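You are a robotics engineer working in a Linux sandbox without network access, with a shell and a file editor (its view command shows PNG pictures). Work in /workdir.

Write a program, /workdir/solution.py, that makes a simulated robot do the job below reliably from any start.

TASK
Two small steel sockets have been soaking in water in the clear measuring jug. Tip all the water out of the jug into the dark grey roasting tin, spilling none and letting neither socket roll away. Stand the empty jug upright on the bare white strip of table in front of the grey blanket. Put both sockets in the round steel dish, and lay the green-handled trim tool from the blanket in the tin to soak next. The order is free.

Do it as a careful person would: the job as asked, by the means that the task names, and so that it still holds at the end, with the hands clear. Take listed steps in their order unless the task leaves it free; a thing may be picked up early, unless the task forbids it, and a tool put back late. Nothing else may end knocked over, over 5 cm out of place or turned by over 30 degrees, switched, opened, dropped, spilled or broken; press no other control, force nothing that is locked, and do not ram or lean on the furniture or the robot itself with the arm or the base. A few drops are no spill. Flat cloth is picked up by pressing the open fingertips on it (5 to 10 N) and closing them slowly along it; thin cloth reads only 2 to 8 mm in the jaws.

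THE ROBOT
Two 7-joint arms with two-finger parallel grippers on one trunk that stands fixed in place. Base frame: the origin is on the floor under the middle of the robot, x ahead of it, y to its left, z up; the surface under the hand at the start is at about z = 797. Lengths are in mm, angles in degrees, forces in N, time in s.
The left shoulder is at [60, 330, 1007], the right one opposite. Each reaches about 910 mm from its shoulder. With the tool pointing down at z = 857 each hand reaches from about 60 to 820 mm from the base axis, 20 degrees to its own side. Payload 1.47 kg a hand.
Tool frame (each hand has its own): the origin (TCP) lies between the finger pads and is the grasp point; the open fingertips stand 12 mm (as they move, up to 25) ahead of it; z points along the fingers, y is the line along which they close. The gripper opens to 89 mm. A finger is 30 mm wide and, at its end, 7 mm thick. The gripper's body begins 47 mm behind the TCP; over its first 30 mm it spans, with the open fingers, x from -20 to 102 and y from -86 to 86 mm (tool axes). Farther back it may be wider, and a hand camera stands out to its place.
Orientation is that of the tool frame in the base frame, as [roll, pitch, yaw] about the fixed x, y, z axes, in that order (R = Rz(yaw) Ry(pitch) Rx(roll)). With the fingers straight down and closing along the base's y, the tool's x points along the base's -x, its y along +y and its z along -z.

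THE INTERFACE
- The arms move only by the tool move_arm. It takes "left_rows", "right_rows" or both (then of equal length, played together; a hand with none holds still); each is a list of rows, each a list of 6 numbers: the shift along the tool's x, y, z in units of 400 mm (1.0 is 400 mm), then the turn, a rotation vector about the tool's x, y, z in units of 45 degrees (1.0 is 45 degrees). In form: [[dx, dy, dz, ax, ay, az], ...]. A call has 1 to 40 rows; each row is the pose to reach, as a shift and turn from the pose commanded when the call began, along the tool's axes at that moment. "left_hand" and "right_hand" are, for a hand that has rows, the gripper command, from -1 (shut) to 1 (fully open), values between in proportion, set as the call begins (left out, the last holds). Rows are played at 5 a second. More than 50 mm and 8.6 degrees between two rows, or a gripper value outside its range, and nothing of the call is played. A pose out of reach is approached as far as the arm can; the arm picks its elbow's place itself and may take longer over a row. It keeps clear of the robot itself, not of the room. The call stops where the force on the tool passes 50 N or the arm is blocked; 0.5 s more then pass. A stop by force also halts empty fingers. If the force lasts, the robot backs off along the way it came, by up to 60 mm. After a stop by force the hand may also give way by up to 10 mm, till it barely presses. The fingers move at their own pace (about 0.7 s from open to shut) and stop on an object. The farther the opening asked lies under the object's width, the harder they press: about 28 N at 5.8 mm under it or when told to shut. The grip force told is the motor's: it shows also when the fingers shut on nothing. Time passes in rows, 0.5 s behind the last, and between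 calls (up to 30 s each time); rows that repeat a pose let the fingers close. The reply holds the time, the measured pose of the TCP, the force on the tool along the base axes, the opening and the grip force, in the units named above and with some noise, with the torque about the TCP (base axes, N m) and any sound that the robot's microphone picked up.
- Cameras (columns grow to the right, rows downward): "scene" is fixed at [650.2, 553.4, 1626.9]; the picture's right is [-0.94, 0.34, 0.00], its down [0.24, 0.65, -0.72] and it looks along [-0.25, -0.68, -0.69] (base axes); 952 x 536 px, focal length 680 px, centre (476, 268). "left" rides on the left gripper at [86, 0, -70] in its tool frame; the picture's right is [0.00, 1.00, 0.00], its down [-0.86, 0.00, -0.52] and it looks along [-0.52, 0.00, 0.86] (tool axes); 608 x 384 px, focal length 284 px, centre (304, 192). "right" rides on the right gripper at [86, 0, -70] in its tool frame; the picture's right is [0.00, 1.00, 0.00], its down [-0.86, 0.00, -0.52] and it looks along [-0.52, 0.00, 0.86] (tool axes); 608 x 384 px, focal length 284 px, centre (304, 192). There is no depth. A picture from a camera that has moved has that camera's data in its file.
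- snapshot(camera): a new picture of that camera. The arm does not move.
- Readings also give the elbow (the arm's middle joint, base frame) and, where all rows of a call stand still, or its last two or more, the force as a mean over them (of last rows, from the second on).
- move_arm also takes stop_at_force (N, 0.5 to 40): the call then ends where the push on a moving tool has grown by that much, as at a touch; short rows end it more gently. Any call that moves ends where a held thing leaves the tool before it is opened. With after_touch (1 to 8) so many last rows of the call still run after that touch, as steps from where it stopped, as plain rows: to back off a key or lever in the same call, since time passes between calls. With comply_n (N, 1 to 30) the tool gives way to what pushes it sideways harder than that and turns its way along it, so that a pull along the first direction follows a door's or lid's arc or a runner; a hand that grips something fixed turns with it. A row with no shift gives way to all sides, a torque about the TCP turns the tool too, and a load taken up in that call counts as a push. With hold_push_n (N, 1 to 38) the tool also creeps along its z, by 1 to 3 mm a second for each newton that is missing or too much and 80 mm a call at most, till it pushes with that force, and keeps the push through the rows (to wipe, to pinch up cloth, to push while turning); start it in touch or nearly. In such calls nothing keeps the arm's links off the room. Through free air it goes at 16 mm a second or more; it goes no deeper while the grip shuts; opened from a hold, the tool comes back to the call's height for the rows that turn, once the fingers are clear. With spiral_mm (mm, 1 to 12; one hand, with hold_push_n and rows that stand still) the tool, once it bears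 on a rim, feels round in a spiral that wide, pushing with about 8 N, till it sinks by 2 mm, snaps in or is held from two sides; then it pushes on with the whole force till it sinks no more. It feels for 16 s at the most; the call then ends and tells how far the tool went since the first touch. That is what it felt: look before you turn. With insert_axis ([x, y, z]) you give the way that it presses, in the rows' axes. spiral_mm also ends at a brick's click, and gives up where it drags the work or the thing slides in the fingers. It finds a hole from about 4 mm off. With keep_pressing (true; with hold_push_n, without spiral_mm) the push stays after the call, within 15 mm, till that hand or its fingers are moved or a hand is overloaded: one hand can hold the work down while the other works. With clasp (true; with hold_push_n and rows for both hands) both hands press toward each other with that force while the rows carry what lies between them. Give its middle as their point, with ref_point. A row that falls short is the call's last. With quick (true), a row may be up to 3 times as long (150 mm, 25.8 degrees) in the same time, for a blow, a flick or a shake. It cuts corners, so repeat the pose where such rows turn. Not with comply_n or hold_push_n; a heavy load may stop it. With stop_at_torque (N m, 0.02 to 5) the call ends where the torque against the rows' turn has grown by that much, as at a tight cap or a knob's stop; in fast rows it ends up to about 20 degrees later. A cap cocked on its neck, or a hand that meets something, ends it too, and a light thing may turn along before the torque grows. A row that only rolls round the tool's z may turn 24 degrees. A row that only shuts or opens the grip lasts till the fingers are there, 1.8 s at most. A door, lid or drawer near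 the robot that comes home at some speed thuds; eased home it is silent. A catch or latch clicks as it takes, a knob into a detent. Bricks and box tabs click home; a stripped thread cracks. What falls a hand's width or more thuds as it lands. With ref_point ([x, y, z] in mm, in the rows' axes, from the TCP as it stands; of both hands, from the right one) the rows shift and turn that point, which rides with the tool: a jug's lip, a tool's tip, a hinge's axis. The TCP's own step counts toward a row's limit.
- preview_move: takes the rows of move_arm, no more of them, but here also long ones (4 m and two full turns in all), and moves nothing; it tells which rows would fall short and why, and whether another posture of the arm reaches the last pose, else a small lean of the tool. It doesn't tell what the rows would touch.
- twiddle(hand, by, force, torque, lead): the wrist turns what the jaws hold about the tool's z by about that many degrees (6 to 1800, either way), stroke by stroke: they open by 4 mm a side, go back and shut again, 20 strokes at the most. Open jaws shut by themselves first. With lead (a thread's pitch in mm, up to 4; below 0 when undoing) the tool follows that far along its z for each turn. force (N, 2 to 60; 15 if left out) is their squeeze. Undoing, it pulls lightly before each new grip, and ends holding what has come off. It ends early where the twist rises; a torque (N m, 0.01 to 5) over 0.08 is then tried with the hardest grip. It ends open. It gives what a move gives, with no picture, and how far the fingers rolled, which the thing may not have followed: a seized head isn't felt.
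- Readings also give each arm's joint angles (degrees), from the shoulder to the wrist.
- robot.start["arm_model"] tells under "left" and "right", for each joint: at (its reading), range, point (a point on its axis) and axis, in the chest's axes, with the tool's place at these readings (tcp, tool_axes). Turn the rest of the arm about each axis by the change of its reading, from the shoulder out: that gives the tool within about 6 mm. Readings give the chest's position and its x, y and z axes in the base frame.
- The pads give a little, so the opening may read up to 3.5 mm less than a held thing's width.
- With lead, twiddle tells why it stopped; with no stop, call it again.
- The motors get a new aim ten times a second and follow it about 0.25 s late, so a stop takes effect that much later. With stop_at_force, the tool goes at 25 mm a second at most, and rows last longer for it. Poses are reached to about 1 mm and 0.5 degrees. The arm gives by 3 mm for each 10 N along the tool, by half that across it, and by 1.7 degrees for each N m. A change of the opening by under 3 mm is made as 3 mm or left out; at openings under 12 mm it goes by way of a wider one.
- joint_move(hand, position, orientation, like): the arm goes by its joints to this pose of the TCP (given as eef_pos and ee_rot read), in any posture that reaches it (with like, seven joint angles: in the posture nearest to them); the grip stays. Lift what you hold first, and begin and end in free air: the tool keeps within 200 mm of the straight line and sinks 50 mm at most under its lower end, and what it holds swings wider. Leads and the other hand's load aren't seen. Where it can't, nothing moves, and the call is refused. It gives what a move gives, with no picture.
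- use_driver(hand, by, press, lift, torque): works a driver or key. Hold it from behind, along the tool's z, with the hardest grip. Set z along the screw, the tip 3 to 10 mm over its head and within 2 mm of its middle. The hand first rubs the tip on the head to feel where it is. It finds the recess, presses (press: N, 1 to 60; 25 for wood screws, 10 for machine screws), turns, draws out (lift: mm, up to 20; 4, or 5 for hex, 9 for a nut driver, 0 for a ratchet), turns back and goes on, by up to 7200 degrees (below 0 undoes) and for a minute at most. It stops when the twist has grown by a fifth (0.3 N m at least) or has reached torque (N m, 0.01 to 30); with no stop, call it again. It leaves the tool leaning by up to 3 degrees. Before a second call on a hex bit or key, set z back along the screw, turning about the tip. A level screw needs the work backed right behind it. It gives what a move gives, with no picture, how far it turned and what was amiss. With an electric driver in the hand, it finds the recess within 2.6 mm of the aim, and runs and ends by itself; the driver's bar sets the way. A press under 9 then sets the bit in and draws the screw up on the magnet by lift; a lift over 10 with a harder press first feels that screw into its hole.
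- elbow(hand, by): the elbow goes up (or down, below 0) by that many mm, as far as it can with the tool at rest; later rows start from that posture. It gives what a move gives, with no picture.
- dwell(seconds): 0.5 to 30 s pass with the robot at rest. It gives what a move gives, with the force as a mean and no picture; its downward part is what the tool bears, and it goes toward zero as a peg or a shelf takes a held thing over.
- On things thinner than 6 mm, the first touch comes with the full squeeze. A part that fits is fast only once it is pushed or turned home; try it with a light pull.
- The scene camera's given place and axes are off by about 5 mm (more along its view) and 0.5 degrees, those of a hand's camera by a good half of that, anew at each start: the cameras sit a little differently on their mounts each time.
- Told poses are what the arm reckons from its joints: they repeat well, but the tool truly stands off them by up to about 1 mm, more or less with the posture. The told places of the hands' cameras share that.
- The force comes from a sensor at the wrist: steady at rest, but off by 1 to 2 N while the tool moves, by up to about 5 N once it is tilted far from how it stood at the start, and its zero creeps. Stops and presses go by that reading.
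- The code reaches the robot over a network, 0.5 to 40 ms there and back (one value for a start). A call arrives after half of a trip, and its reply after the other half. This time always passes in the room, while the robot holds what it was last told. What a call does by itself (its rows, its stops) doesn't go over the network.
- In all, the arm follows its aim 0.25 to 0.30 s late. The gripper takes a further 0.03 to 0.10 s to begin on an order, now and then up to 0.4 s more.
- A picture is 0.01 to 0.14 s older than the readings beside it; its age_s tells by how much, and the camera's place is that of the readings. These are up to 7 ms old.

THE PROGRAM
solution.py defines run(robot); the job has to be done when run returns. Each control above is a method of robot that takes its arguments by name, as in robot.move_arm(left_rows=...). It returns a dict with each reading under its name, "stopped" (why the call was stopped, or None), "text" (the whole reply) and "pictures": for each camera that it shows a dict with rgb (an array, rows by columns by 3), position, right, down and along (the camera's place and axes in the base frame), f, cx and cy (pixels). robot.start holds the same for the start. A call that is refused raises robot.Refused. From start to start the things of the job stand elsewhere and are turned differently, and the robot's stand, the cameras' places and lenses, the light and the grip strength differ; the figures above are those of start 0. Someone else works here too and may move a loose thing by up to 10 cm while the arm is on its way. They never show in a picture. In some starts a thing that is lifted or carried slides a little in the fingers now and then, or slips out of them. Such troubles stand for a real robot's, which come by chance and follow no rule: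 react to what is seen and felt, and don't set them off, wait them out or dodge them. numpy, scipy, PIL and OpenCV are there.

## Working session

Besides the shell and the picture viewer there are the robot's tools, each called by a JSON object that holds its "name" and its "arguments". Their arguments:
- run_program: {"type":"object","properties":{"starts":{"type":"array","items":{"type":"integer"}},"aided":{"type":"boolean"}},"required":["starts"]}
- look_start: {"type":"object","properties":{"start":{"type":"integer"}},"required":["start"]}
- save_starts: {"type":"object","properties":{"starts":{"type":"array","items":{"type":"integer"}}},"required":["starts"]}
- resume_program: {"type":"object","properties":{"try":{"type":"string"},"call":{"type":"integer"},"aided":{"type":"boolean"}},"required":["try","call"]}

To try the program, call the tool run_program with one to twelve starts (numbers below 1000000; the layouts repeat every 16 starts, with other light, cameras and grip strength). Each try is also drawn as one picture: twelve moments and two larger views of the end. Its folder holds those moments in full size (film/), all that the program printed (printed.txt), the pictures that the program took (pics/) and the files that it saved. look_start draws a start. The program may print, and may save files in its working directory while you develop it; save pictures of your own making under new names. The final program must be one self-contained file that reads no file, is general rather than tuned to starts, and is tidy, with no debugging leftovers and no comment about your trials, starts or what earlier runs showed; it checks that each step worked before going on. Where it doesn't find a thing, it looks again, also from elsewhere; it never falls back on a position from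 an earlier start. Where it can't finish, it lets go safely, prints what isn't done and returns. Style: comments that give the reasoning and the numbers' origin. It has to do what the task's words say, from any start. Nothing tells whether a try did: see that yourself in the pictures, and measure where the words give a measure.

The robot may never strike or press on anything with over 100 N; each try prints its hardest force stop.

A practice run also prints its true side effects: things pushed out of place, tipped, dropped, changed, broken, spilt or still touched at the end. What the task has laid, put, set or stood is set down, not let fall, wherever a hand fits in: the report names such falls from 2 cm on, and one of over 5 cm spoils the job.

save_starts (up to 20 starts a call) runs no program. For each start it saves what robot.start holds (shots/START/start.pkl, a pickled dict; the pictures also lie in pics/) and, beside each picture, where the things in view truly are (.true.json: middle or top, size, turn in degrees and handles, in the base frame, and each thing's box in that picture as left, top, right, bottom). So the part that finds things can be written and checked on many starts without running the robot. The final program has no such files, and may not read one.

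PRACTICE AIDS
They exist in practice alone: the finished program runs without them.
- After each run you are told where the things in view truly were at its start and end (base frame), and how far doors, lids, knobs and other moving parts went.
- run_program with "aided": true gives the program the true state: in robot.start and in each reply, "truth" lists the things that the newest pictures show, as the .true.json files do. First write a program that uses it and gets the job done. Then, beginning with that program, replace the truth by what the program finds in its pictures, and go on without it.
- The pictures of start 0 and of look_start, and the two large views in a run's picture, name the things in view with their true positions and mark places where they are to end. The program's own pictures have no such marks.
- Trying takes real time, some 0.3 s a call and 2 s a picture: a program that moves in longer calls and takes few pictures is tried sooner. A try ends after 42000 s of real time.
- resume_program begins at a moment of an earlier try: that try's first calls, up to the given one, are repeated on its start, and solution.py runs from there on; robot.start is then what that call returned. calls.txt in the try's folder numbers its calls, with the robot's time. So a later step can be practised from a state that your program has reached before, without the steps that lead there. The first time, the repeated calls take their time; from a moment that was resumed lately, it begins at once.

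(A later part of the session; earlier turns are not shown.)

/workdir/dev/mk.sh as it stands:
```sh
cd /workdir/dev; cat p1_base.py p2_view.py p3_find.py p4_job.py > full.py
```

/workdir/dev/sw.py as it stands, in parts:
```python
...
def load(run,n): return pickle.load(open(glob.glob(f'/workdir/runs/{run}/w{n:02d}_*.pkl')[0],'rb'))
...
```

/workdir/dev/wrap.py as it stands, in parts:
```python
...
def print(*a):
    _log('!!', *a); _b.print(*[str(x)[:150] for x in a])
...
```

```bash
cd /workdir; cat dev/wrap.py; cat dev/sw.py; ls runs/014_start177; cut -c1-220 runs/014_start177/log.txt | sed -n 60,330p
```

```text
# ================= development logging (not part of the final program)
import pickle as _pk, time as _time, sys as _sys
np.set_printoptions(suppress=True, linewidth=170, precision=1)
_S = dict(n=0, rig=None, t0=_time.process_time())
import builtins as _b
def _log(*a):
    with open('log.txt', 'a') as f:
        _b.print(f"[{_S['rig'].last['clock']:.0f}s cpu{_time.process_time()-_S['t0']:.0f}]" if _S['rig'] else '', *a, file=f)
def print(*a):
    _log('!!', *a); _b.print(*[str(x)[:150] for x in a])
_picture = Arm.picture
def _pic(self):
    _S['rig'] = self.rig
    v = _picture(self)
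    f = _sys._getframe(1); names = []
    while f and len(names) < 4:
        if f.f_code.co_name not in ('<listcomp>', '<genexpr>', 'look', '_w', 'attempt', 'run'): names.append(f.f_code.co_name)
        f = f.f_back
    tag = '-'.join(n for n in names[:2] if not n.startswith('<'))
    _pk.dump(dict(rgb=np.uint8(v.rgb), position=v.eye, right=v.axes[0], down=v.axes[1], along=v.axes[2], f=v.f, cx=v.centre[0]+.5, cy=v.centre[1]+.5,
                  pose=v.pose, width=v.width, hand=self.hand, places={t.name: p for t, p in self.rig.places.items()}), open(f"w{_S['n']:02d}_{tag}.pkl", 'wb'))
    _log('pic', _S['n'], tag, self.hand, 'tcp', v.pose[0]); _S['n'] += 1
    return v
Arm.picture = _pic
_fit = Thing.fit
def _f(self, view, centre, reach, headings, least):
    r = _fit(self, view, centre, reach, headings, least); _log('   fit', self.name, reach, r[0], f'{r[1]:.2f}'); return r
Thing.fit = _f
_si = sockets_in
def sockets_in(image, points, allowed, *a):
    r = _si(image, points, allowed, *a)
    disc = np.float32(gap(level((0, 0), 13, 0, 1), (0, 0)) < 13.5)
    sc = cv2.filter2D(np.float32(image), -1, disc / disc.sum()) * allowed
    _log('   sockets', _sys._getframe(1).f_code.co_name, [(p.round().tolist(), round(float(sc.ravel()[gap(points, p).argmin()]), 2)) for p in r], f'max {sc.max():.2f}'); return r
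_call = Rig.call
def _c(self, name, **a):
    _S['rig'] = self
    r = _call(self, name, **a)
    if name == 'joint_move' or r.get('stopped') or 'right_hand' in a or 'left_hand' in a or name == 'dwell':
        h = 'left' if 'left_rows' in a or a.get('hand') == 'left' else 'right'
        _log('  ', name, h, np.array(r[h + '_eef_pos']), 'w', r[h + '_width'], 'F', np.array(r[h + '_contact_force']), r.get('stopped') or '')
    return r
Rig.call = _c
def _trace(cls, name):
    f = getattr(cls, name)
    def _w(self, *a, **k):
        _log('>', name)
        return f(self, *a, **k)
    setattr(cls, name, _w)
for _n in ('jug_step', 'socket_step', 'tool_step', 'take', 'bring', 'set_down', 'let_go', 'pour'): _trace(Job, _n)
import sys,glob,pickle,os,numpy as np,cv2
from PIL import Image
def load(run,n): return pickle.load(open(glob.glob(f'/workdir/runs/{run}/w{n:02d}_*.pkl')[0],'rb'))
def grid(ims,c):
    while len(ims)%c: ims.append(np.zeros_like(ims[0]))
    return np.vstack([np.hstack(ims[i:i+c]) for i in range(0,len(ims),c)])
if __name__=='__main__':
    run=sys.argv[1]; cols=int(os.environ.get('C',2)); sc=float(os.environ.get('S',1))
    ims=[]
    for n in sys.argv[2:]:
        im=load(run,int(n))['rgb'].copy()
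        if sc!=1: im=cv2.resize(im,None,fx=sc,fy=sc,interpolation=cv2.INTER_CUBIC if sc>1 else cv2.INTER_AREA)
        cv2.putText(im,n,(5,20),0,.7,(255,0,0),2); ims.append(im)
    Image.fromarray(grid(ims,cols)).save('/workdir/dev/a.png')
calls.txt
film
film.png
log.txt
pics
printed.txt
solution.py
w00_survey.pkl
w01_survey.pkl
w02_survey.pkl
w03_find-jug_step.pkl
w04_free_spots-jug_step.pkl
w05_find-jug_step.pkl
w06_confirm-jug_step.pkl
w07_bring-pour.pkl
w08_find-jug_step.pkl
w09_find-socket_step.pkl
w100_confirm-tool_step.pkl
w101_bring-tool_step.pkl
w102_find-tool_step.pkl
w103_find-tool_step.pkl
w104_find-jug_step.pkl
w10_find-next_socket.pkl
w11_close_look-next_socket.pkl
w12_close_look-next_socket.pkl
w13_close_look-next_socket.pkl
w14_socket_step.pkl
w15_find-socket_step.pkl
w16_find-next_socket.pkl
w17_close_look-next_socket.pkl
w18_close_look-next_socket.pkl
w19_close_look-next_socket.pkl
w20_socket_step.pkl
w21_bring-socket_step.pkl
w22_find-socket_step.pkl
w23_find-next_socket.pkl
w24_close_look-next_socket.pkl
w25_close_look-next_socket.pkl
w26_close_look-next_socket.pkl
w27_close_look-next_socket.pkl
w28_close_look-next_socket.pkl
w29_close_look-next_socket.pkl
w30_socket_step.pkl
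w31_find-socket_step.pkl
w32_find-next_socket.pkl
w33_close_look-next_socket.pkl
w34_close_look-next_socket.pkl
w35_close_look-next_socket.pkl
w36_close_look-next_socket.pkl
w37_close_look-next_socket.pkl
w38_close_look-next_socket.pkl
w39_socket_step.pkl
w40_find-socket_step.pkl
w41_find-next_socket.pkl
w42_close_look-next_socket.pkl
w43_close_look-next_socket.pkl
w44_close_look-next_socket.pkl
w45_close_look-next_socket.pkl
w46_close_look-next_socket.pkl
w47_close_look-next_socket.pkl
w48_socket_step.pkl
w49_find-socket_step.pkl
w50_find-next_socket.pkl
w51_close_look-next_socket.pkl
w52_close_look-next_socket.pkl
w53_close_look-next_socket.pkl
w54_close_look-next_socket.pkl
w55_close_look-next_socket.pkl
w56_close_look-next_socket.pkl
w57_find-socket_step.pkl
w58_find-next_socket.pkl
w59_close_look-next_socket.pkl
w60_close_look-next_socket.pkl
w61_close_look-next_socket.pkl
w62_close_look-next_socket.pkl
w63_close_look-next_socket.pkl
w64_close_look-next_socket.pkl
w65_find-jug_step.pkl
w66_find-socket_step.pkl
w67_find-next_socket.pkl
w68_close_look-next_socket.pkl
w69_close_look-next_socket.pkl
w70_close_look-next_socket.pkl
w71_close_look-next_socket.pkl
w72_close_look-next_socket.pkl
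w73_close_look-next_socket.pkl
w74_find-socket_step.pkl
w75_find-next_socket.pkl
w76_close_look-next_socket.pkl
w77_close_look-next_socket.pkl
w78_close_look-next_socket.pkl
w79_close_look-next_socket.pkl
w80_close_look-next_socket.pkl
w81_close_look-next_socket.pkl
w82_find-socket_step.pkl
w83_find-next_socket.pkl
w84_close_look-next_socket.pkl
w85_close_look-next_socket.pkl
w86_close_look-next_socket.pkl
w87_close_look-next_socket.pkl
w88_close_look-next_socket.pkl
w89_close_look-next_socket.pkl
w90_find-socket_step.pkl
w91_find-next_socket.pkl
w92_close_look-next_socket.pkl
w93_close_look-next_socket.pkl
w94_close_look-next_socket.pkl
w95_close_look-next_socket.pkl
w96_close_look-next_socket.pkl
w97_close_look-next_socket.pkl
w98_find-tool_step.pkl
w99_find-tool_step.pkl
[130s cpu26] pic 11 close_look-next_socket right tcp [ 306.2 -244.7  963. ]
[133s cpu26]    move_arm right [ 320.8 -333.6  968.3] w 88.8 F [-0.1 -0.3 -0.4] 
[133s cpu26] pic 12 close_look-next_socket right tcp [ 320.8 -333.6  968.3]
[137s cpu26]    move_arm right [ 294.4 -266.8  955.7] w 88.8 F [-0.1  0.1  0.1] 
[137s cpu26] pic 13 close_look-next_socket right tcp [ 294.4 -266.8  955.7]
[137s cpu26]    sockets close_look [([357.0, -283.0, 813.0], 0.61), ([329.0, -251.0, 813.0], 0.53)] max 0.61
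[140s cpu27]    move_arm right [ 356.3 -282.5  886.6] w 54.0 F [ 0.1 -0.1  0. ] 
[140s cpu27] pic 14 socket_step right tcp [ 356.3 -282.5  886.6]
[140s cpu27]    fit tin 5 [ 351.9 -289.1   99.4] 0.63
[140s cpu27]    fit tin 120 [ 351.9 -289.1   99.4] 0.63
[140s cpu27]    sockets socket_step [([359.0, -283.0, 813.0], 0.7)] max 0.71
[140s cpu27] > take
[146s cpu28]    move_arm right [ 357.3 -283.   827.4] w 28.0 F [ 0.1 -0.4  0. ] 
[148s cpu28] > bring
[152s cpu28]    move_arm right [601.7 -10.  914.8] w 0.0 F [ 0.4 -0.1 -0.2] stopped in row 18 (right hand): the held thing left the tool; the commanded pose is now the measured one
[152s cpu28] !! At 152 s: stopped in row 18 (right hand): the held thing left the tool; the commanded pose is now the measured one
[152s cpu28] > let_go
[152s cpu28] > socket_step
[157s cpu28]    move_arm right [480.4 -50.2 979.2] w 88.8 F [-0.2 -0.2  0.3] 
[157s cpu28] pic 15 find-socket_step right tcp [480.4 -50.2 979.2]
[157s cpu29]    fit dish 130 [588.4 -19.1   0. ] 0.75
[157s cpu29]    sockets socket_step [([628.0, 7.0, 824.0], 0.68), ([616.0, -15.0, 824.0], 0.65)] max 0.80
[161s cpu29]    move_arm right [ 302.5 -289.9 1037.5] w 88.8 F [ 0.   0.  -0.4] 
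[161s cpu29] pic 16 find-next_socket right tcp [ 302.5 -289.9 1037.5]
[161s cpu30]    fit tin 130 [ 350.9 -290.6   99.4] 0.85
[163s cpu30]    move_arm right [ 305.6 -245.1  963.5] w 88.8 F [0.2 0.3 0. ] 
[163s cpu30] pic 17 close_look-next_socket right tcp [ 305.6 -245.1  963.5]
[166s cpu30]    move_arm right [ 320.5 -333.9  966.6] w 88.8 F [-0.3 -0.3 -0.2] 
[166s cpu30] pic 18 close_look-next_socket right tcp [ 320.5 -333.9  966.6]
[169s cpu30]    move_arm right [ 295.1 -267.   956. ] w 88.8 F [0.1 0.1 0. ] 
[169s cpu30] pic 19 close_look-next_socket right tcp [ 295.1 -267.   956. ]
[169s cpu30]    sockets close_look [([329.0, -251.0, 813.0], 0.54)] max 0.54
[174s cpu31]    move_arm right [ 328.9 -250.4  887.1] w 53.6 F [ 0.2 -0.3 -0.1] 
[174s cpu31] pic 20 socket_step right tcp [ 328.9 -250.4  887.1]
[174s cpu31]    fit tin 5 [ 352.8 -290.9   99.4] 0.69
[174s cpu31]    fit tin 120 [ 352.8 -290.9   99.4] 0.69
[174s cpu31]    sockets socket_step [([331.0, -251.0, 813.0], 0.65)] max 0.65
[174s cpu31] > take
[180s cpu32]    move_arm right [ 328.7 -250.5  827.6] w 26.0 F [ 0.1 -0.2  0.2] 
[182s cpu32] > bring
[187s cpu32] pic 21 bring-socket_step right tcp [602.5 -11.  914.1]
[187s cpu32]    fit dish 5 [589.7 -19.1   0. ] 0.62
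[187s cpu32]    fit dish 120 [589.7 -19.1   0. ] 0.62
[187s cpu32] > set_down
[192s cpu33]    move_arm right [602.5 -10.5 840.4] w 26.0 F [ 0.  -0.2  0.2] stopped in row 20 (right hand): the force on the tool changed by as much as was asked; the commanded pose now lies on the row's line, as far al
[194s cpu33]    move_arm right [602.5 -10.6 840.4] w 40.0 F [-0.2 -0.4 -0.1] 
[196s cpu33] > socket_step
[200s cpu33]    move_arm right [480.8 -49.9 978.5] w 88.4 F [-0.5 -0.4  0. ] 
[200s cpu33] pic 22 find-socket_step right tcp [480.8 -49.9 978.5]
[200s cpu33]    fit dish 130 [588.8 -19.1   0. ] 0.75
[200s cpu33]    sockets socket_step [([629.0, -1.0, 824.0], 0.79), ([605.0, -9.0, 824.0], 0.68)] max 0.79
[204s cpu34]    move_arm right [ 303.6 -290.4 1036.4] w 88.4 F [-0.1 -0.1 -0.4] 
[204s cpu34] pic 23 find-next_socket right tcp [ 303.6 -290.4 1036.4]
[204s cpu34]    fit tin 130 [ 350.9 -290.6   99.4] 0.86
[206s cpu35]    move_arm right [ 305.4 -245.3  963.5] w 88.4 F [-0.3  0.1 -0.3] 
[206s cpu35] pic 24 close_look-next_socket right tcp [ 305.4 -245.3  963.5]
[209s cpu35]    move_arm right [ 320.9 -333.1  967.3] w 88.4 F [-0.3  0.1  0.2] 
[209s cpu35] pic 25 close_look-next_socket right tcp [ 320.9 -333.1  967.3]
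[212s cpu35]    move_arm right [ 295.1 -266.9  955.3] w 88.4 F [-0.1  0.1 -0.2] 
[212s cpu35] pic 26 close_look-next_socket right tcp [ 295.1 -266.9  955.3]
[212s cpu35]    sockets close_look [] max 0.26
[217s cpu36]    move_arm right [583.9 -31.5 974.1] w 88.4 F [-0.2  0.   0.2] 
[217s cpu36] pic 27 close_look-next_socket right tcp [583.9 -31.5 974.1]
[220s cpu36]    move_arm right [494.6 -31.5 948.7] w 88.4 F [-0.1 -0.2 -0.2] 
[220s cpu36] pic 28 close_look-next_socket right tcp [494.6 -31.5 948.7]
[225s cpu36]    joint_move right [ 537.9   -6.3 1047. ] w 88.4 F [-0.6 -0.4 -0.2] 
[226s cpu36]    move_arm right [536.9  -7.1 958.7] w 88.4 F [-0.1  0.  -0.3] 
[226s cpu36] pic 29 close_look-next_socket right tcp [536.9  -7.1 958.7]
[226s cpu36]    sockets close_look [([631.0, -3.0, 826.0], 0.66), ([601.0, -11.0, 826.0], 0.52)] max 0.67
[231s cpu37]    joint_move right [ 631.2   -3.4 1047.1] w 88.4 F [ 0.  -0.4  0.2] 
[233s cpu37]    move_arm right [630.2  -3.5 899. ] w 53.6 F [ 0.3  0.  -0.4] 
[233s cpu37] pic 30 socket_step right tcp [630.2  -3.5 899. ]
[233s cpu37]    sockets socket_step [([631.0, -3.0, 826.0], 0.74)] max 0.74
[233s cpu37] > take
[237s cpu37]    move_arm right [630.2  -4.2 857. ] w 53.2 F [-1.2 -1.7  0.6] stopped in row 15 (right hand): the force on the tool changed by as much as was asked; the commanded pose now lies on the row's line, as far al
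[238s cpu37]    move_arm right [630.7  -3.3 857.1] w 53.6 F [-0.7 -1.5  1.7] 
[239s cpu37] !! At 239 s: the fingers met something on the way down
[239s cpu37] > let_go
[239s cpu37] > socket_step
[245s cpu38]    joint_move right [ 480.8  -50.4 1046.9] w 53.6 F [-0.1 -0.2 -0.4] 
[246s cpu38]    move_arm right [480.9 -50.6 978.8] w 88.4 F [-0.5 -0.1 -0.2] 
[246s cpu38] pic 31 find-socket_step right tcp [480.9 -50.6 978.8]
[246s cpu38]    fit dish 130 [589.4 -16.9   0. ] 0.75
[246s cpu38]    sockets socket_step [([629.0, -1.0, 824.0], 0.82), ([605.0, -9.0, 824.0], 0.68)] max 0.82
[250s cpu38]    move_arm right [ 302.7 -289.9 1037.4] w 88.4 F [-0.3 -0.3 -0.2] 
[250s cpu38] pic 32 find-next_socket right tcp [ 302.7 -289.9 1037.4]
[250s cpu39]    fit tin 130 [ 351.2 -290.6   99.7] 0.83
[253s cpu39]    move_arm right [ 305.3 -244.4  963.4] w 88.4 F [-0.1  0.2 -0.1] 
[253s cpu39] pic 33 close_look-next_socket right tcp [ 305.3 -244.4  963.4]
[256s cpu39]    move_arm right [ 321.3 -333.8  967.9] w 88.4 F [ 0.  -0.3 -0.1] 
[256s cpu39] pic 34 close_look-next_socket right tcp [ 321.3 -333.8  967.9]
[259s cpu40]    move_arm right [ 294.4 -267.3  955.2] w 88.4 F [-0.3  0.1 -0.2] 
[259s cpu40] pic 35 close_look-next_socket right tcp [ 294.4 -267.3  955.2]
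[259s cpu40]    sockets close_look [] max 0.26
[264s cpu40]    move_arm right [586.7 -30.5 973.9] w 88.4 F [ 0.4 -0.8 -0.5] 
[264s cpu40] pic 36 close_look-next_socket right tcp [586.7 -30.5 973.9]
[267s cpu40]    move_arm right [495.1 -28.8 948.7] w 88.4 F [-0.6 -0.1 -0.1] 
[267s cpu40] pic 37 close_look-next_socket right tcp [495.1 -28.8 948.7]
[270s cpu40]    move_arm right [538.1  -4.7 958.4] w 88.4 F [-0.4  0.  -0.4] 
[270s cpu40] pic 38 close_look-next_socket right tcp [538.1  -4.7 958.4]
[270s cpu41]    sockets close_look [([631.0, -1.0, 826.0], 0.67), ([601.0, -9.0, 826.0], 0.53)] max 0.67
[278s cpu41]    joint_move right [631.4  -1.  997. ] w 88.4 F [ 0.2  0.2 -0.1] 
[279s cpu41]    move_arm right [631.7  -1.3 899.7] w 53.6 F [ 0.1 -0.5 -0.2] 
[279s cpu41] pic 39 socket_step right tcp [631.7  -1.3 899.7]
[279s cpu41]    sockets socket_step [([627.0, -7.0, 826.0], 0.81)] max 0.81
[279s cpu41] > take
[284s cpu41]    move_arm right [630.1  -0.9 843.2] w 53.6 F [-2.  -1.7  2. ] stopped in row 18 (right hand): the force on the tool changed by as much as was asked; the commanded pose now lies on the row's line, as far al
[286s cpu41]    move_arm right [630.7  -0.7 844.6] w 28.0 F [-0.3 -0.4  0.1] 
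[288s cpu41]    move_arm right [630.6  -0.2 912.3] w 0.0 F [ 0.1 -0.2 -0.5] stopped in row 6 (right hand): the held thing left the tool; the commanded pose is now the measured one
[288s cpu41] !! At 288 s: stopped in row 6 (right hand): the held thing left the tool; the commanded pose is now the measured one
[288s cpu41] > let_go
[288s cpu41] > socket_step
[296s cpu42]    joint_move right [ 481.8  -48.  1046.9] w 0.0 F [ 0.  -0.4 -0.4] 
[297s cpu42]    move_arm right [481.  -48.3 978.8] w 88.8 F [-0.4 -0.1  0. ] 
[297s cpu42] pic 40 find-socket_step right tcp [481.  -48.3 978.8]
[297s cpu42]    fit dish 130 [586.6 -10.6   0. ] 0.75
[297s cpu42]    sockets socket_step [([631.0, -3.0, 824.0], 0.82), ([605.0, -3.0, 824.0], 0.68)] max 0.83
[301s cpu42]    move_arm right [ 302.7 -289.7 1036.7] w 88.8 F [-0.3 -0.4  0. ] 
[301s cpu42] pic 41 find-next_socket right tcp [ 302.7 -289.7 1036.7]
[301s cpu43]    fit tin 130 [ 351.2 -290.9   99.7] 0.83
[303s cpu43]    move_arm right [ 305.2 -245.   963.6] w 88.8 F [ 0.  -0.1  0. ] 
[303s cpu43] pic 42 close_look-next_socket right tcp [ 305.2 -245.   963.6]
[306s cpu43]    move_arm right [ 321.4 -333.8  967.6] w 88.8 F [-0.3 -0.3 -0.2] 
[306s cpu43] pic 43 close_look-next_socket right tcp [ 321.4 -333.8  967.6]
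[310s cpu43]    move_arm right [ 295.2 -267.8  956. ] w 88.8 F [-0.5 -0.2  0.3] 
[310s cpu43] pic 44 close_look-next_socket right tcp [ 295.2 -267.8  956. ]
[310s cpu43]    sockets close_look [] max 0.24
[314s cpu43]    move_arm right [583.2 -24.5 975.5] w 88.8 F [-0.6 -0.4 -0.3] 
[314s cpu43] pic 45 close_look-next_socket right tcp [583.2 -24.5 975.5]
[318s cpu43]    move_arm right [492.9 -22.4 948.8] w 88.8 F [-0.4 -0.1 -0.2] 
[318s cpu43] pic 46 close_look-next_socket right tcp [492.9 -22.4 948.8]
[321s cpu43]    move_arm right [536.4   1.1 958.7] w 88.8 F [-0.4 -0.2 -0.3] 
[321s cpu43] pic 47 close_look-next_socket right tcp [536.4   1.1 958.7]
[321s cpu44]    sockets close_look [([637.0, -7.0, 826.0], 0.68), ([613.0, 1.0, 826.0], 0.62)] max 0.72
[329s cpu44]    move_arm right [636.6  -6.7 900.3] w 53.6 F [-0.4  0.1 -0.4] 
[329s cpu44] pic 48 socket_step right tcp [636.6  -6.7 900.3]
[329s cpu44]    sockets socket_step [([631.0, -3.0, 826.0], 0.8)] max 0.80
[329s cpu44] > take
[332s cpu44]    move_arm right [638.1  -6.2 863.1] w 53.6 F [-1.1 -0.7  2.4] stopped in row 15 (right hand): the force on the tool changed by as much as was asked; the commanded pose now lies on the row's line, as far al
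[334s cpu44]    move_arm right [637.8  -6.3 863.5] w 54.0 F [-1.  -0.5  3.1] 
[335s cpu44] !! At 335 s: the fingers met something on the way down
[335s cpu44] > let_go
[335s cpu44] > socket_step
[343s cpu44]    joint_move right [ 479.   -42.  1046.4] w 53.6 F [-0.5  0.1 -0.2] 
[344s cpu44]    move_arm right [478.2 -42.1 979.9] w 88.8 F [-0.5  0.1  0. ] 
[344s cpu44] pic 49 find-socket_step right tcp [478.2 -42.1 979.9]
[344s cpu44]    fit dish 130 [586.9 -10.6   0. ] 0.76
[344s cpu44]    sockets socket_step [([631.0, -1.0, 824.0], 0.82), ([605.0, -3.0, 824.0], 0.68)] max 0.82
[348s cpu44]    move_arm right [ 303.  -290.6 1036.8] w 88.8 F [-0.3  0.1 -0.1] 
[348s cpu44] pic 50 find-next_socket right tcp [ 303.  -290.6 1036.8]
[348s cpu45]    fit tin 130 [ 350.9 -290.3   99.4] 0.83
[351s cpu45]    move_arm right [ 305.9 -244.8  963.7] w 88.8 F [-0.1  0.  -0.5] 
[351s cpu45] pic 51 close_look-next_socket right tcp [ 305.9 -244.8  963.7]
[354s cpu45]    move_arm right [ 320.7 -333.8  967.8] w 88.8 F [-0.1 -0.4  0. ] 
[354s cpu45] pic 52 close_look-next_socket right tcp [ 320.7 -333.8  967.8]
[357s cpu45]    move_arm right [ 295.3 -267.1  955.7] w 88.8 F [ 0.   0.4 -0.3] 
[357s cpu45] pic 53 close_look-next_socket right tcp [ 295.3 -267.1  955.7]
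[357s cpu45]    sockets close_look [] max 0.24
[362s cpu46]    move_arm right [583.8 -25.1 975.4] w 88.8 F [-0.1 -0.1 -0.2] 
[362s cpu46] pic 54 close_look-next_socket right tcp [583.8 -25.1 975.4]
[365s cpu46]    move_arm right [494.  -21.8 949.2] w 88.8 F [ 0.  -0.1 -0.3] 
[365s cpu46] pic 55 close_look-next_socket right tcp [494.  -21.8 949.2]
[368s cpu46]    move_arm right [536.5   1.2 959.4] w 88.8 F [-0.6 -0.2 -0.5] 
[368s cpu46] pic 56 close_look-next_socket right tcp [536.5   1.2 959.4]
[368s cpu46]    sockets close_look [([637.0, -1.0, 826.0], 0.7), ([611.0, -1.0, 826.0], 0.59)] max 0.74
[374s cpu46]    joint_move right [636.9  -0.9 996.3] w 88.8 F [ 0.1 -0.2 -0.5] 
[375s cpu46]    move_arm right [637.8   0.7 984.6] w 44.4 F [-0.1 -0.2 -0.8] 
[375s cpu46] !! At 375 s: the right hand fell short of its aim
[375s cpu46] > let_go
[375s cpu46] > socket_step
[378s cpu46] !! At 378 s: the right hand fell short of its aim
[378s cpu46] > let_go
[378s cpu46] > socket_step
[381s cpu46]    joint_move right [ 478.6  -41.8 1047. ] w 44.4 F [-0.8 -0.3  0. ] 
[382s cpu46]    move_arm right [479.  -42.5 978.2] w 88.8 F [-0.8 -0.3 -0.1] 
[382s cpu46] pic 57 find-socket_step right tcp [479.  -42.5 978.2]
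[382s cpu46]    fit dish 130 [586.6 -10.6   0. ] 0.77
[382s cpu46]    sockets socket_step [([631.0, -1.0, 824.0], 0.79), ([605.0, -3.0, 824.0], 0.68)] max 0.80
[386s cpu47]    move_arm right [ 301.9 -289.8 1037.8] w 88.8 F [-0.7 -0.1 -0.4] 
[386s cpu47] pic 58 find-next_socket right tcp [ 301.9 -289.8 1037.8]
[386s cpu47]    fit tin 130 [ 350.9 -290.6   99.4] 0.84
[389s cpu47]    move_arm right [ 305.5 -244.6  963.6] w 88.8 F [-0.4  0.  -0.6] 
[389s cpu47] pic 59 close_look-next_socket right tcp [ 305.5 -244.6  963.6]
[392s cpu47]    move_arm right [ 320.3 -333.5  968.3] w 88.8 F [ 0.5 -0.7  0. ] 
[392s cpu47] pic 60 close_look-next_socket right tcp [ 320.3 -333.5  968.3]
[395s cpu48]    move_arm right [ 294.6 -267.7  954.8] w 88.8 F [-0.4 -0.3 -0.2] 
[395s cpu48] pic 61 close_look-next_socket right tcp [ 294.6 -267.7  954.8]
[395s cpu48]    sockets close_look [] max 0.25
[400s cpu48]    move_arm right [582.3 -24.1 975. ] w 88.8 F [ 0.  -0.5 -0.4] 
[400s cpu48] pic 62 close_look-next_socket right tcp [582.3 -24.1 975. ]
[403s cpu48]    move_arm right [493.1 -21.3 948.4] w 88.8 F [-0.4 -0.1  0.1] 
[403s cpu48] pic 63 close_look-next_socket right tcp [493.1 -21.3 948.4]
[406s cpu48]    move_arm right [536.    2.1 958.1] w 88.8 F [0.1 0.1 0.1] 
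[406s cpu48] pic 64 close_look-next_socket right tcp [536.    2.1 958.1]
[406s cpu48]    sockets close_look [([637.0, -1.0, 826.0], 0.72), ([611.0, -1.0, 826.0], 0.59)] max 0.74
[412s cpu49]    joint_move right [636.2  -1.1 996.8] w 88.8 F [ 0.   0.1 -0.7] 
[413s cpu49]    move_arm right [637.8   1.1 982.6] w 43.6 F [-0.2 -0.2 -0.5] 
[413s cpu49] !! At 413 s: the right hand fell short of its aim
[413s cpu49] > let_go
[413s cpu49] > socket_step
[416s cpu49] !! At 416 s: the right hand fell short of its aim
[416s cpu49] > let_go
[416s cpu49] > jug_step
[420s cpu49]    joint_move right [ 280.  -657.9 1046.9] w 43.6 F [-0.6  0.1 -0.5] 
[421s cpu49]    move_arm right [ 280.3 -657.6 1037.2] w 88.8 F [-0.5 -0.1 -0.4] 
[421s cpu49] pic 65 find-jug_step right tcp [ 280.3 -657.6 1037.2]
[421s cpu49]    fit jug 130 [ 328.3 -657.8   96. ] 0.61
[421s cpu49]    sockets jug_step [] max 0.08
[421s cpu49] > socket_step
[427s cpu50]    joint_move right [ 478.8  -41.3 1046.9] w 88.8 F [-0.7  0.1 -0.3] 
[428s cpu50]    move_arm right [478.8 -42.9 978.8] w 88.8 F [-0.3 -0.3 -0.2] 
[428s cpu50] pic 66 find-socket_step right tcp [478.8 -42.9 978.8]
[428s cpu50]    fit dish 130 [586.6 -10.3   0. ] 0.77
[428s cpu50]    sockets socket_step [([631.0, -0.0, 824.0], 0.83), ([605.0, -2.0, 824.0], 0.68)] max 0.84
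[432s cpu50]    move_arm right [ 303.6 -291.1 1036.1] w 88.8 F [-0.6 -0.1  0.1] 
[432s cpu50] pic 67 find-next_socket right tcp [ 303.6 -291.1 1036.1]
[432s cpu51]    fit tin 130 [ 351.2 -290.6   99.4] 0.83
[434s cpu51]    move_arm right [ 305.6 -244.5  963.9] w 88.8 F [ 0.   0.2 -0.2] 
[434s cpu51] pic 68 close_look-next_socket right tcp [ 305.6 -244.5  963.9]
[437s cpu51]    move_arm right [ 320.9 -333.7  967.7] w 88.8 F [-0.2  0.1 -0.1] 
[437s cpu51] pic 69 close_look-next_socket right tcp [ 320.9 -333.7  967.7]
[441s cpu51]    move_arm right [ 295.  -267.2  955.2] w 88.8 F [-0.4 -0.1 -0.9] 
[441s cpu51] pic 70 close_look-next_socket right tcp [ 295.  -267.2  955.2]
[441s cpu51]    sockets close_look [] max 0.24
[445s cpu51]    move_arm right [582.6 -22.6 975. ] w 88.8 F [-0.6 -0.2 -0.1] 
[445s cpu51] pic 71 close_look-next_socket right tcp [582.6 -22.6 975. ]
[449s cpu51]    move_arm right [492.8 -22.3 949. ] w 88.8 F [-0.4 -0.1 -0.2] 
[449s cpu51] pic 72 close_look-next_socket right tcp [492.8 -22.3 949. ]
[452s cpu51]    move_arm right [535.7   1.3 958.6] w 88.8 F [-0.4 -0.3 -0.1] 
[452s cpu52] pic 73 close_look-next_socket right tcp [535.7   1.3 958.6]
[452s cpu52]    sockets close_look [([637.0, -0.0, 826.0], 0.69), ([611.0, -0.0, 826.0], 0.58)] max 0.72
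[457s cpu52]    joint_move right [636.7  -0.4 996.7] w 88.8 F [0.4 0.3 0.4] 
[458s cpu52]    move_arm right [638.3   0.2 980.9] w 44.4 F [-0.1 -0.3 -0.3] 
[458s cpu52] !! At 458 s: the right hand fell short of its aim
[458s cpu52] > let_go
[458s cpu52] > socket_step
[461s cpu52] !! At 461 s: the right hand fell short of its aim
[461s cpu52] > let_go
[461s cpu52] > socket_step
[465s cpu52]    joint_move right [ 478.6  -41.7 1046.9] w 44.4 F [-0.2 -0.1 -0.4] 
[466s cpu52]    move_arm right [478.6 -42.1 978.5] w 88.8 F [-0.5 -0.3  0. ] 
[466s cpu52] pic 74 find-socket_step right tcp [478.6 -42.1 978.5]
[466s cpu52]    fit dish 130 [586.6 -10.3   0. ] 0.77
[466s cpu52]    sockets socket_step [([631.0, -0.0, 824.0], 0.83), ([605.0, -2.0, 824.0], 0.69)] max 0.84
[470s cpu52]    move_arm right [ 303.3 -290.8 1037.1] w 88.8 F [-0.3  0.1 -0.6] 
[470s cpu52] pic 75 find-next_socket right tcp [ 303.3 -290.8 1037.1]
[470s cpu53]    fit tin 130 [ 350.9 -290.6   99.4] 0.83
[472s cpu53]    move_arm right [ 306.3 -243.8  964.2] w 88.8 F [-0.3  0.   0.2] 
[472s cpu53] pic 76 close_look-next_socket right tcp [ 306.3 -243.8  964.2]
[475s cpu53]    move_arm right [ 320.4 -333.7  967.3] w 88.8 F [-0.3 -0.3 -0.4] 
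[475s cpu53] pic 77 close_look-next_socket right tcp [ 320.4 -333.7  967.3]
[478s cpu53]    move_arm right [ 294.4 -267.   956. ] w 88.8 F [ 0.   0.  -0.1] 
[478s cpu53] pic 78 close_look-next_socket right tcp [ 294.4 -267.   956. ]
[478s cpu54]    sockets close_look [] max 0.25
[483s cpu54]    move_arm right [582.5 -24.1 973.5] w 88.8 F [-0.4 -0.3  0.1] 
[483s cpu54] pic 79 close_look-next_socket right tcp [582.5 -24.1 973.5]
[486s cpu54]    move_arm right [492.7 -21.8 948.1] w 88.8 F [-0.6 -0.2  0.4] 
[486s cpu54] pic 80 close_look-next_socket right tcp [492.7 -21.8 948.1]
[490s cpu54]    move_arm right [535.3   1.8 958.8] w 88.8 F [-0.2 -0.3 -0.2] 
[490s cpu54] pic 81 close_look-next_socket right tcp [535.3   1.8 958.8]
[490s cpu54]    sockets close_look [([637.0, -0.0, 826.0], 0.71), ([611.0, -0.0, 826.0], 0.58)] max 0.74
[495s cpu54]    joint_move right [636.5  -0.6 997.1] w 88.8 F [ 0.2 -0.6  0. ] 
[497s cpu54]    move_arm right [638.1   0.4 985.3] w 44.0 F [ 0.1 -0.2 -0.4] 
[497s cpu54] !! At 497 s: the right hand fell short of its aim
[497s cpu54] > let_go
[497s cpu54] > socket_step
[500s cpu55] !! At 500 s: the right hand fell short of its aim
[500s cpu55] > let_go
[500s cpu55] > socket_step
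[504s cpu55]    joint_move right [ 478.2  -41.6 1046.8] w 44.0 F [-0.8  0.  -0.3] 
[505s cpu55]    move_arm right [479.2 -41.9 979.2] w 88.4 F [ 0.  -0.3 -0.2] 
```

```bash
cd /workdir; C=3 python dev/sw.py 014_start177 15 21 22 27 28 29 30 39 48; grep -n "37[0-9]\.\|36[89]\." runs/014_start177/calls.txt | cut -c1-400 | head -20; cat runs/014_start177/printed.txt | head -40
```

```text
206:206 368.1 s move_arm
207:207 368.1 s snapshot
208:208 369.5 s move_arm
209:209 370.9 s move_arm
210:210 373.6 s joint_move
211:211 375.1 s move_arm
212:212 376.2 s move_arm
213:213 377.6 s move_arm
214:214 379.0 s move_arm
At 152 s: stopped in row 18 (right hand): the held thing left the tool; the commanded pose is now the measured one
At 239 s: the fingers met something on the way down
At 288 s: stopped in row 6 (right hand): the held thing left the tool; the commanded pose is now the measured one
At 335 s: the fingers met something on the way down
At 375 s: the right hand fell short of its aim
At 378 s: the right hand fell short of its aim
At 413 s: the right hand fell short of its aim
At 416 s: the right hand fell short of its aim
At 458 s: the right hand fell short of its aim
At 461 s: the right hand fell short of its aim
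At 497 s: the right hand fell short of its aim
At 500 s: the right hand fell short of its aim
At 535 s: the right hand fell short of its aim
At 537 s: the right hand fell short of its aim
At 538 s: the right hand fell short of its aim
At 574 s: the right hand fell short of its aim
At 576 s: the right hand fell short of its aim
```

View /workdir/dev/a.png

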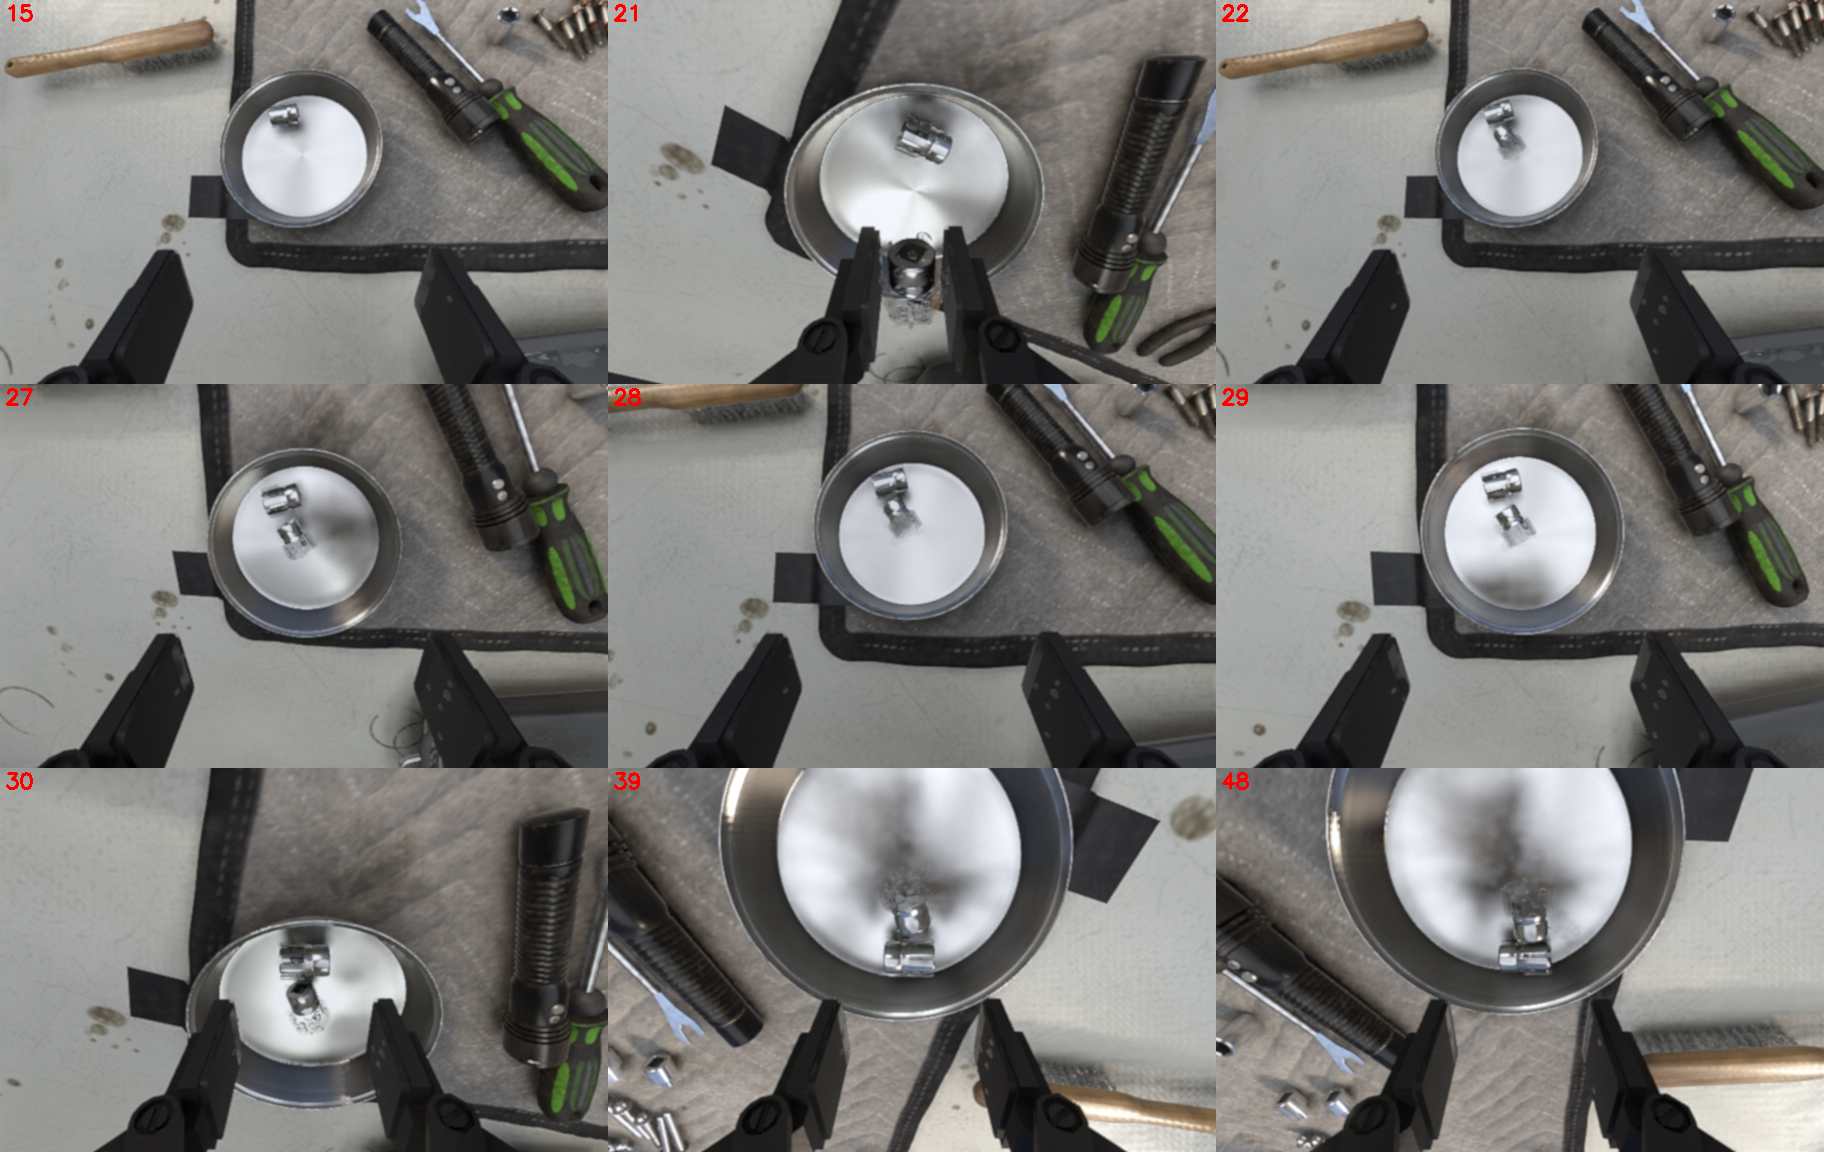

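```bash
cd /workdir; ls runs; grep -l "strays" runs/*/log.txt; grep -H "left the tool" runs/*/log.txt runs/*/printed.txt | grep -v move_arm | cut -c1-170; ls dev; ls shots | head -30
```

```text
002_start0
003_start0
004_start0
005_start0
006_start16
007_start16
008_start16
008_start18
009_start17
009_start18
009_start19
009_start20
009_start21
009_start22
009_start23
009_start24
010_start25
011_start25
012_start115
012_start131
012_start147
012_start35
012_start51
012_start67
012_start83
012_start99
013_start160
013_start162
013_start165
013_start166
014_start176
014_start177
014_start178
014_start180
014_start181
014_start182
014_start183
014_start184
014_start186
014_start188
014_start190
014_start191
runs/009_start17/log.txt:  text: 134.0 ['stopped in row 5 (right hand): the held thing left the tool; the commanded pose is now the measured one']
runs/009_start17/log.txt:<run_path>.Trouble: stopped in row 5 (right hand): the held thing left the tool; the commanded pose is now the measured one
runs/014_start177/log.txt:[152s cpu28] !! At 152 s: stopped in row 18 (right hand): the held thing left the tool; the commanded pose is now the measured one
runs/014_start177/log.txt:[288s cpu41] !! At 288 s: stopped in row 6 (right hand): the held thing left the tool; the commanded pose is now the measured one
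runs/014_start191/log.txt:[199s cpu34] !! At 199 s: stopped in row 7 (right hand): the held thing left the tool; the commanded pose is now the measured one
runs/014_start177/printed.txt:At 152 s: stopped in row 18 (right hand): the held thing left the tool; the commanded pose is now the measured one
runs/014_start177/printed.txt:At 288 s: stopped in row 6 (right hand): the held thing left the tool; the commanded pose is now the measured one
runs/014_start191/printed.txt:At 199 s: stopped in row 7 (right hand): the held thing left the tool; the commanded pose is now the measured one
a.png
b.png
c.png
c1.py
c2.py
c3.py
c4.py
c5.py
c6.py
c7.py
c8.py
c9.py
common.py
d1.py
d2.py
d3.py
d4.py
d5.py
d6.py
d7.py
data.py
e1.py
e2.py
e3.py
e4.py
full.py
g0.png
g1.png
g2.png
g3.png
h0.png
k1.py
k2.py
k3.py
k4.py
k5.py
kin.py
lib.py
lib0.py
mk.sh
mkdev.sh
o1.txt
o2.txt
old_solution.py
p1_base.py
p2_view.py
p3_find.py
p4_job.py
show.py
spots.py
spots2.py
sw.py
t_aided.py
wrap.py
x_pour.py
x_relay.py
z0.png
0
1
10
11
12
13
14
15
2
3
4
5
6
7
8
9
```

```bash
cd /workdir; f=$(ls shots/16/pics/*scene*.true.json 2>/dev/null || ls shots/*/pics/*scene*.true.json | head -1); echo $f; python -c "
import json,sys
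d=json.load(open('$f'))
for t in (d if isinstance(d,list) else d.get('things',d)): print(str(t)[:230])
"; grep -n -A28 "left the tool" runs/014_start191/log.txt | cut -c1-170 | head -50
```

```text
shots/0/pics/000_scene.true.json
{'name': 'measuring jug', 'centre': [450.0, 155.0, 869.0], 'size': [173.0, 120.0, 145.0], 'yaw': -90.0, 'tilt': 0, 'foot_top_z': [797.0, 942.0], 'handles': [[450.0, 75.0, 877.0]], 'box': [477, 382, 582, 536]}
{'name': 'roasting tin', 'centre': [365.0, -187.0, 822.0], 'size': [340.0, 200.0, 50.0], 'yaw': -62.0, 'tilt': 0, 'foot_top_z': [797.0, 847.0], 'handles': [[287.0, -40.0, 844.0], [443.0, -335.0, 844.0]], 'box': [391, 215, 589, 357
{'name': 'bare table strip', 'top': [375.0, -250.0, 797.0], 'size': [1540.0, 270.0], 'yaw': -90.0}
{'name': '17 mm socket', 'centre': [470.0, 150.0, 815.0], 'size': [24.0, 21.0, 28.0], 'yaw': -90.0, 'tilt': 0, 'foot_top_z': [801.0, 829.0], 'box': [497, 473, 511, 490]}
{'name': 'steel parts dish', 'centre': [640.0, -20.0, 821.0], 'size': [150.0, 146.0, 42.0], 'yaw': -90.0, 'tilt': 0, 'foot_top_z': [800.0, 842.0], 'box': [288, 364, 398, 461]}
{'name': 'trim clip tool', 'centre': [686.0, -202.0, 813.0], 'size': [146.0, 222.0, 30.0], 'yaw': -90.0, 'tilt': 2, 'foot_top_z': [794.0, 832.0], 'box': [223, 283, 355, 388]}
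104:[199s cpu34]    move_arm right [ 337.2 -135.2  912. ] w 0.0 F [ 0.  -0.2 -0.1] stopped in row 7 (right hand): the held thing left the tool; the commanded pose is now 
105:[199s cpu34] !! At 199 s: stopped in row 7 (right hand): the held thing left the tool; the commanded pose is now the measured one
106-[199s cpu34] > let_go
107-[199s cpu34] > socket_step
108-[204s cpu34]    move_arm right [530.9  -1.4 979.5] w 88.7 F [ 0.  -0.4  0. ] 
109-[204s cpu34] pic 22 find-socket_step right tcp [530.9  -1.4 979.5]
110-[204s cpu34]    fit dish 130 [638.1  30.    0. ] 0.83
111-[204s cpu34]    sockets socket_step [([646.0, 36.0, 824.0], 0.74)] max 0.74
112-[208s cpu35]    move_arm right [ 320.8 -188.9 1037. ] w 88.7 F [ 0.1 -0.4 -0.1] 
113-[208s cpu35] pic 23 find-next_socket right tcp [ 320.8 -188.9 1037. ]
114-[208s cpu35]    fit tin 130 [ 369.7 -189.7  108.4] 0.86
115-[211s cpu35]    move_arm right [ 317.8 -143.6  961.8] w 88.7 F [ 0.3 -0.1  0. ] 
116-[211s cpu36] pic 24 close_look-next_socket right tcp [ 317.8 -143.6  961.8]
117-[214s cpu36]    move_arm right [ 346.3 -229.6  969.2] w 88.7 F [-0.1 -0.3  0.2] 
118-[214s cpu36] pic 25 close_look-next_socket right tcp [ 346.3 -229.6  969.2]
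119-[217s cpu36]    move_arm right [ 306.5 -194.2  954.9] w 88.7 F [ 0.1 -0.2  0. ] 
120-[217s cpu36] pic 26 close_look-next_socket right tcp [ 306.5 -194.2  954.9]
121-[217s cpu36]    sockets close_look [([334.0, -102.0, 813.0], 0.54)] max 0.54
122-[223s cpu37]    move_arm right [ 333.7 -101.7  885.7] w 53.6 F [ 0.  -0.3  0.1] 
123-[223s cpu37] pic 27 socket_step right tcp [ 333.7 -101.7  885.7]
124-[223s cpu37]    fit tin 5 [ 369.7 -189.4  107.8] 0.51
125-[223s cpu37]    fit tin 120 [ 369.7 -189.4  107.8] 0.51
126-[223s cpu37]    sockets socket_step [([334.0, -100.0, 813.0], 0.64)] max 0.64
127-[223s cpu37] > take
128-[229s cpu37]    move_arm right [ 334.1 -101.6  827.5] w 28.1 F [ 0.  -0.3  0.3] 
129-[231s cpu37] > bring
130-[236s cpu38] pic 28 bring-socket_step right tcp [610.8  12.9 913.6]
131-[236s cpu38]    fit dish 5 [639.1  30.    0. ] 0.70
132-[236s cpu38]    fit dish 120 [639.1  30.    0. ] 0.70
133-[236s cpu38] > set_down
```

```bash
cd /workdir; for r in runs/014_*; do echo -n "$r: "; grep -A2 "find-socket_step" $r/log.txt | grep "sockets socket_step" | head -6 | awk '{n=gsub(/\(\[/,"("); printf "%d ", n}'; echo; done; awk 'length>120{print FILENAME": "FNR": "length}' dev/p*.py; cat dev/mkdev.sh dev/x_relay.py | head -60
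```

```text
runs/014_start176: 0 2 2 2 
runs/014_start177: 0 2 2 2 2 2 
runs/014_start178: 0 1 2 2 
runs/014_start180: 0 2 2 2 
runs/014_start181: 0 1 2 2 
runs/014_start182: 0 1 2 2 
runs/014_start183: 0 1 2 2 
runs/014_start184: 0 1 2 2 
runs/014_start186: 0 1 2 2 
runs/014_start188: 0 1 2 2 
runs/014_start190: 0 2 2 2 
runs/014_start191: 0 1 1 2 2 
dev/p1_base.py: 65: 121
dev/p1_base.py: 137: 122
dev/p1_base.py: 155: 122
dev/p1_base.py: 211: 128
dev/p1_base.py: 303: 124
dev/p2_view.py: 83: 122
dev/p2_view.py: 108: 124
dev/p2_view.py: 124: 125
dev/p3_find.py: 66: 123
dev/p3_find.py: 143: 123
dev/p4_job.py: 58: 126
dev/p4_job.py: 63: 121
dev/p4_job.py: 69: 121
dev/p4_job.py: 92: 122
dev/p4_job.py: 181: 124
dev/p4_job.py: 259: 121
dev/p4_job.py: 270: 125
dev/p4_job.py: 306: 129
dev/p4_job.py: 336: 124
dev/p4_job.py: 339: 123
dev/p4_job.py: 388: 124
dev/p4_job.py: 392: 135
dev/p4_job.py: 394: 124
dev/p4_job.py: 395: 134
dev/p4_job.py: 419: 139
cd /workdir/dev; sh mk.sh; cat full.py wrap.py $1 > /workdir/solution.py

_choose = Rig.choose
_F = dict(n=0)
def _ch(self, ways, arms):
    if len(arms) == 1 and arms[0] is self.right and _F['n'] == 0:
        _F['n'] += 1; raise Trouble('forced relay')
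    return _choose(self, ways, arms)
Rig.choose = _ch
def _pour(self, arm, unloaded):
    print('FULL', unloaded - arm.weight())
    self.bring(arm, TIN, self.pouring_ways)
    if _F['n'] == 1:
        _F['n'] += 1; raise Trouble('forced put back')
    self.empty = True
Job.pour = _pour
def run(robot):
    job = Job(robot); job.attempt(job.survey)
    print(job.attempt(job.jug_step))
    job.laid = False
    print(job.attempt(job.tool_step))
```

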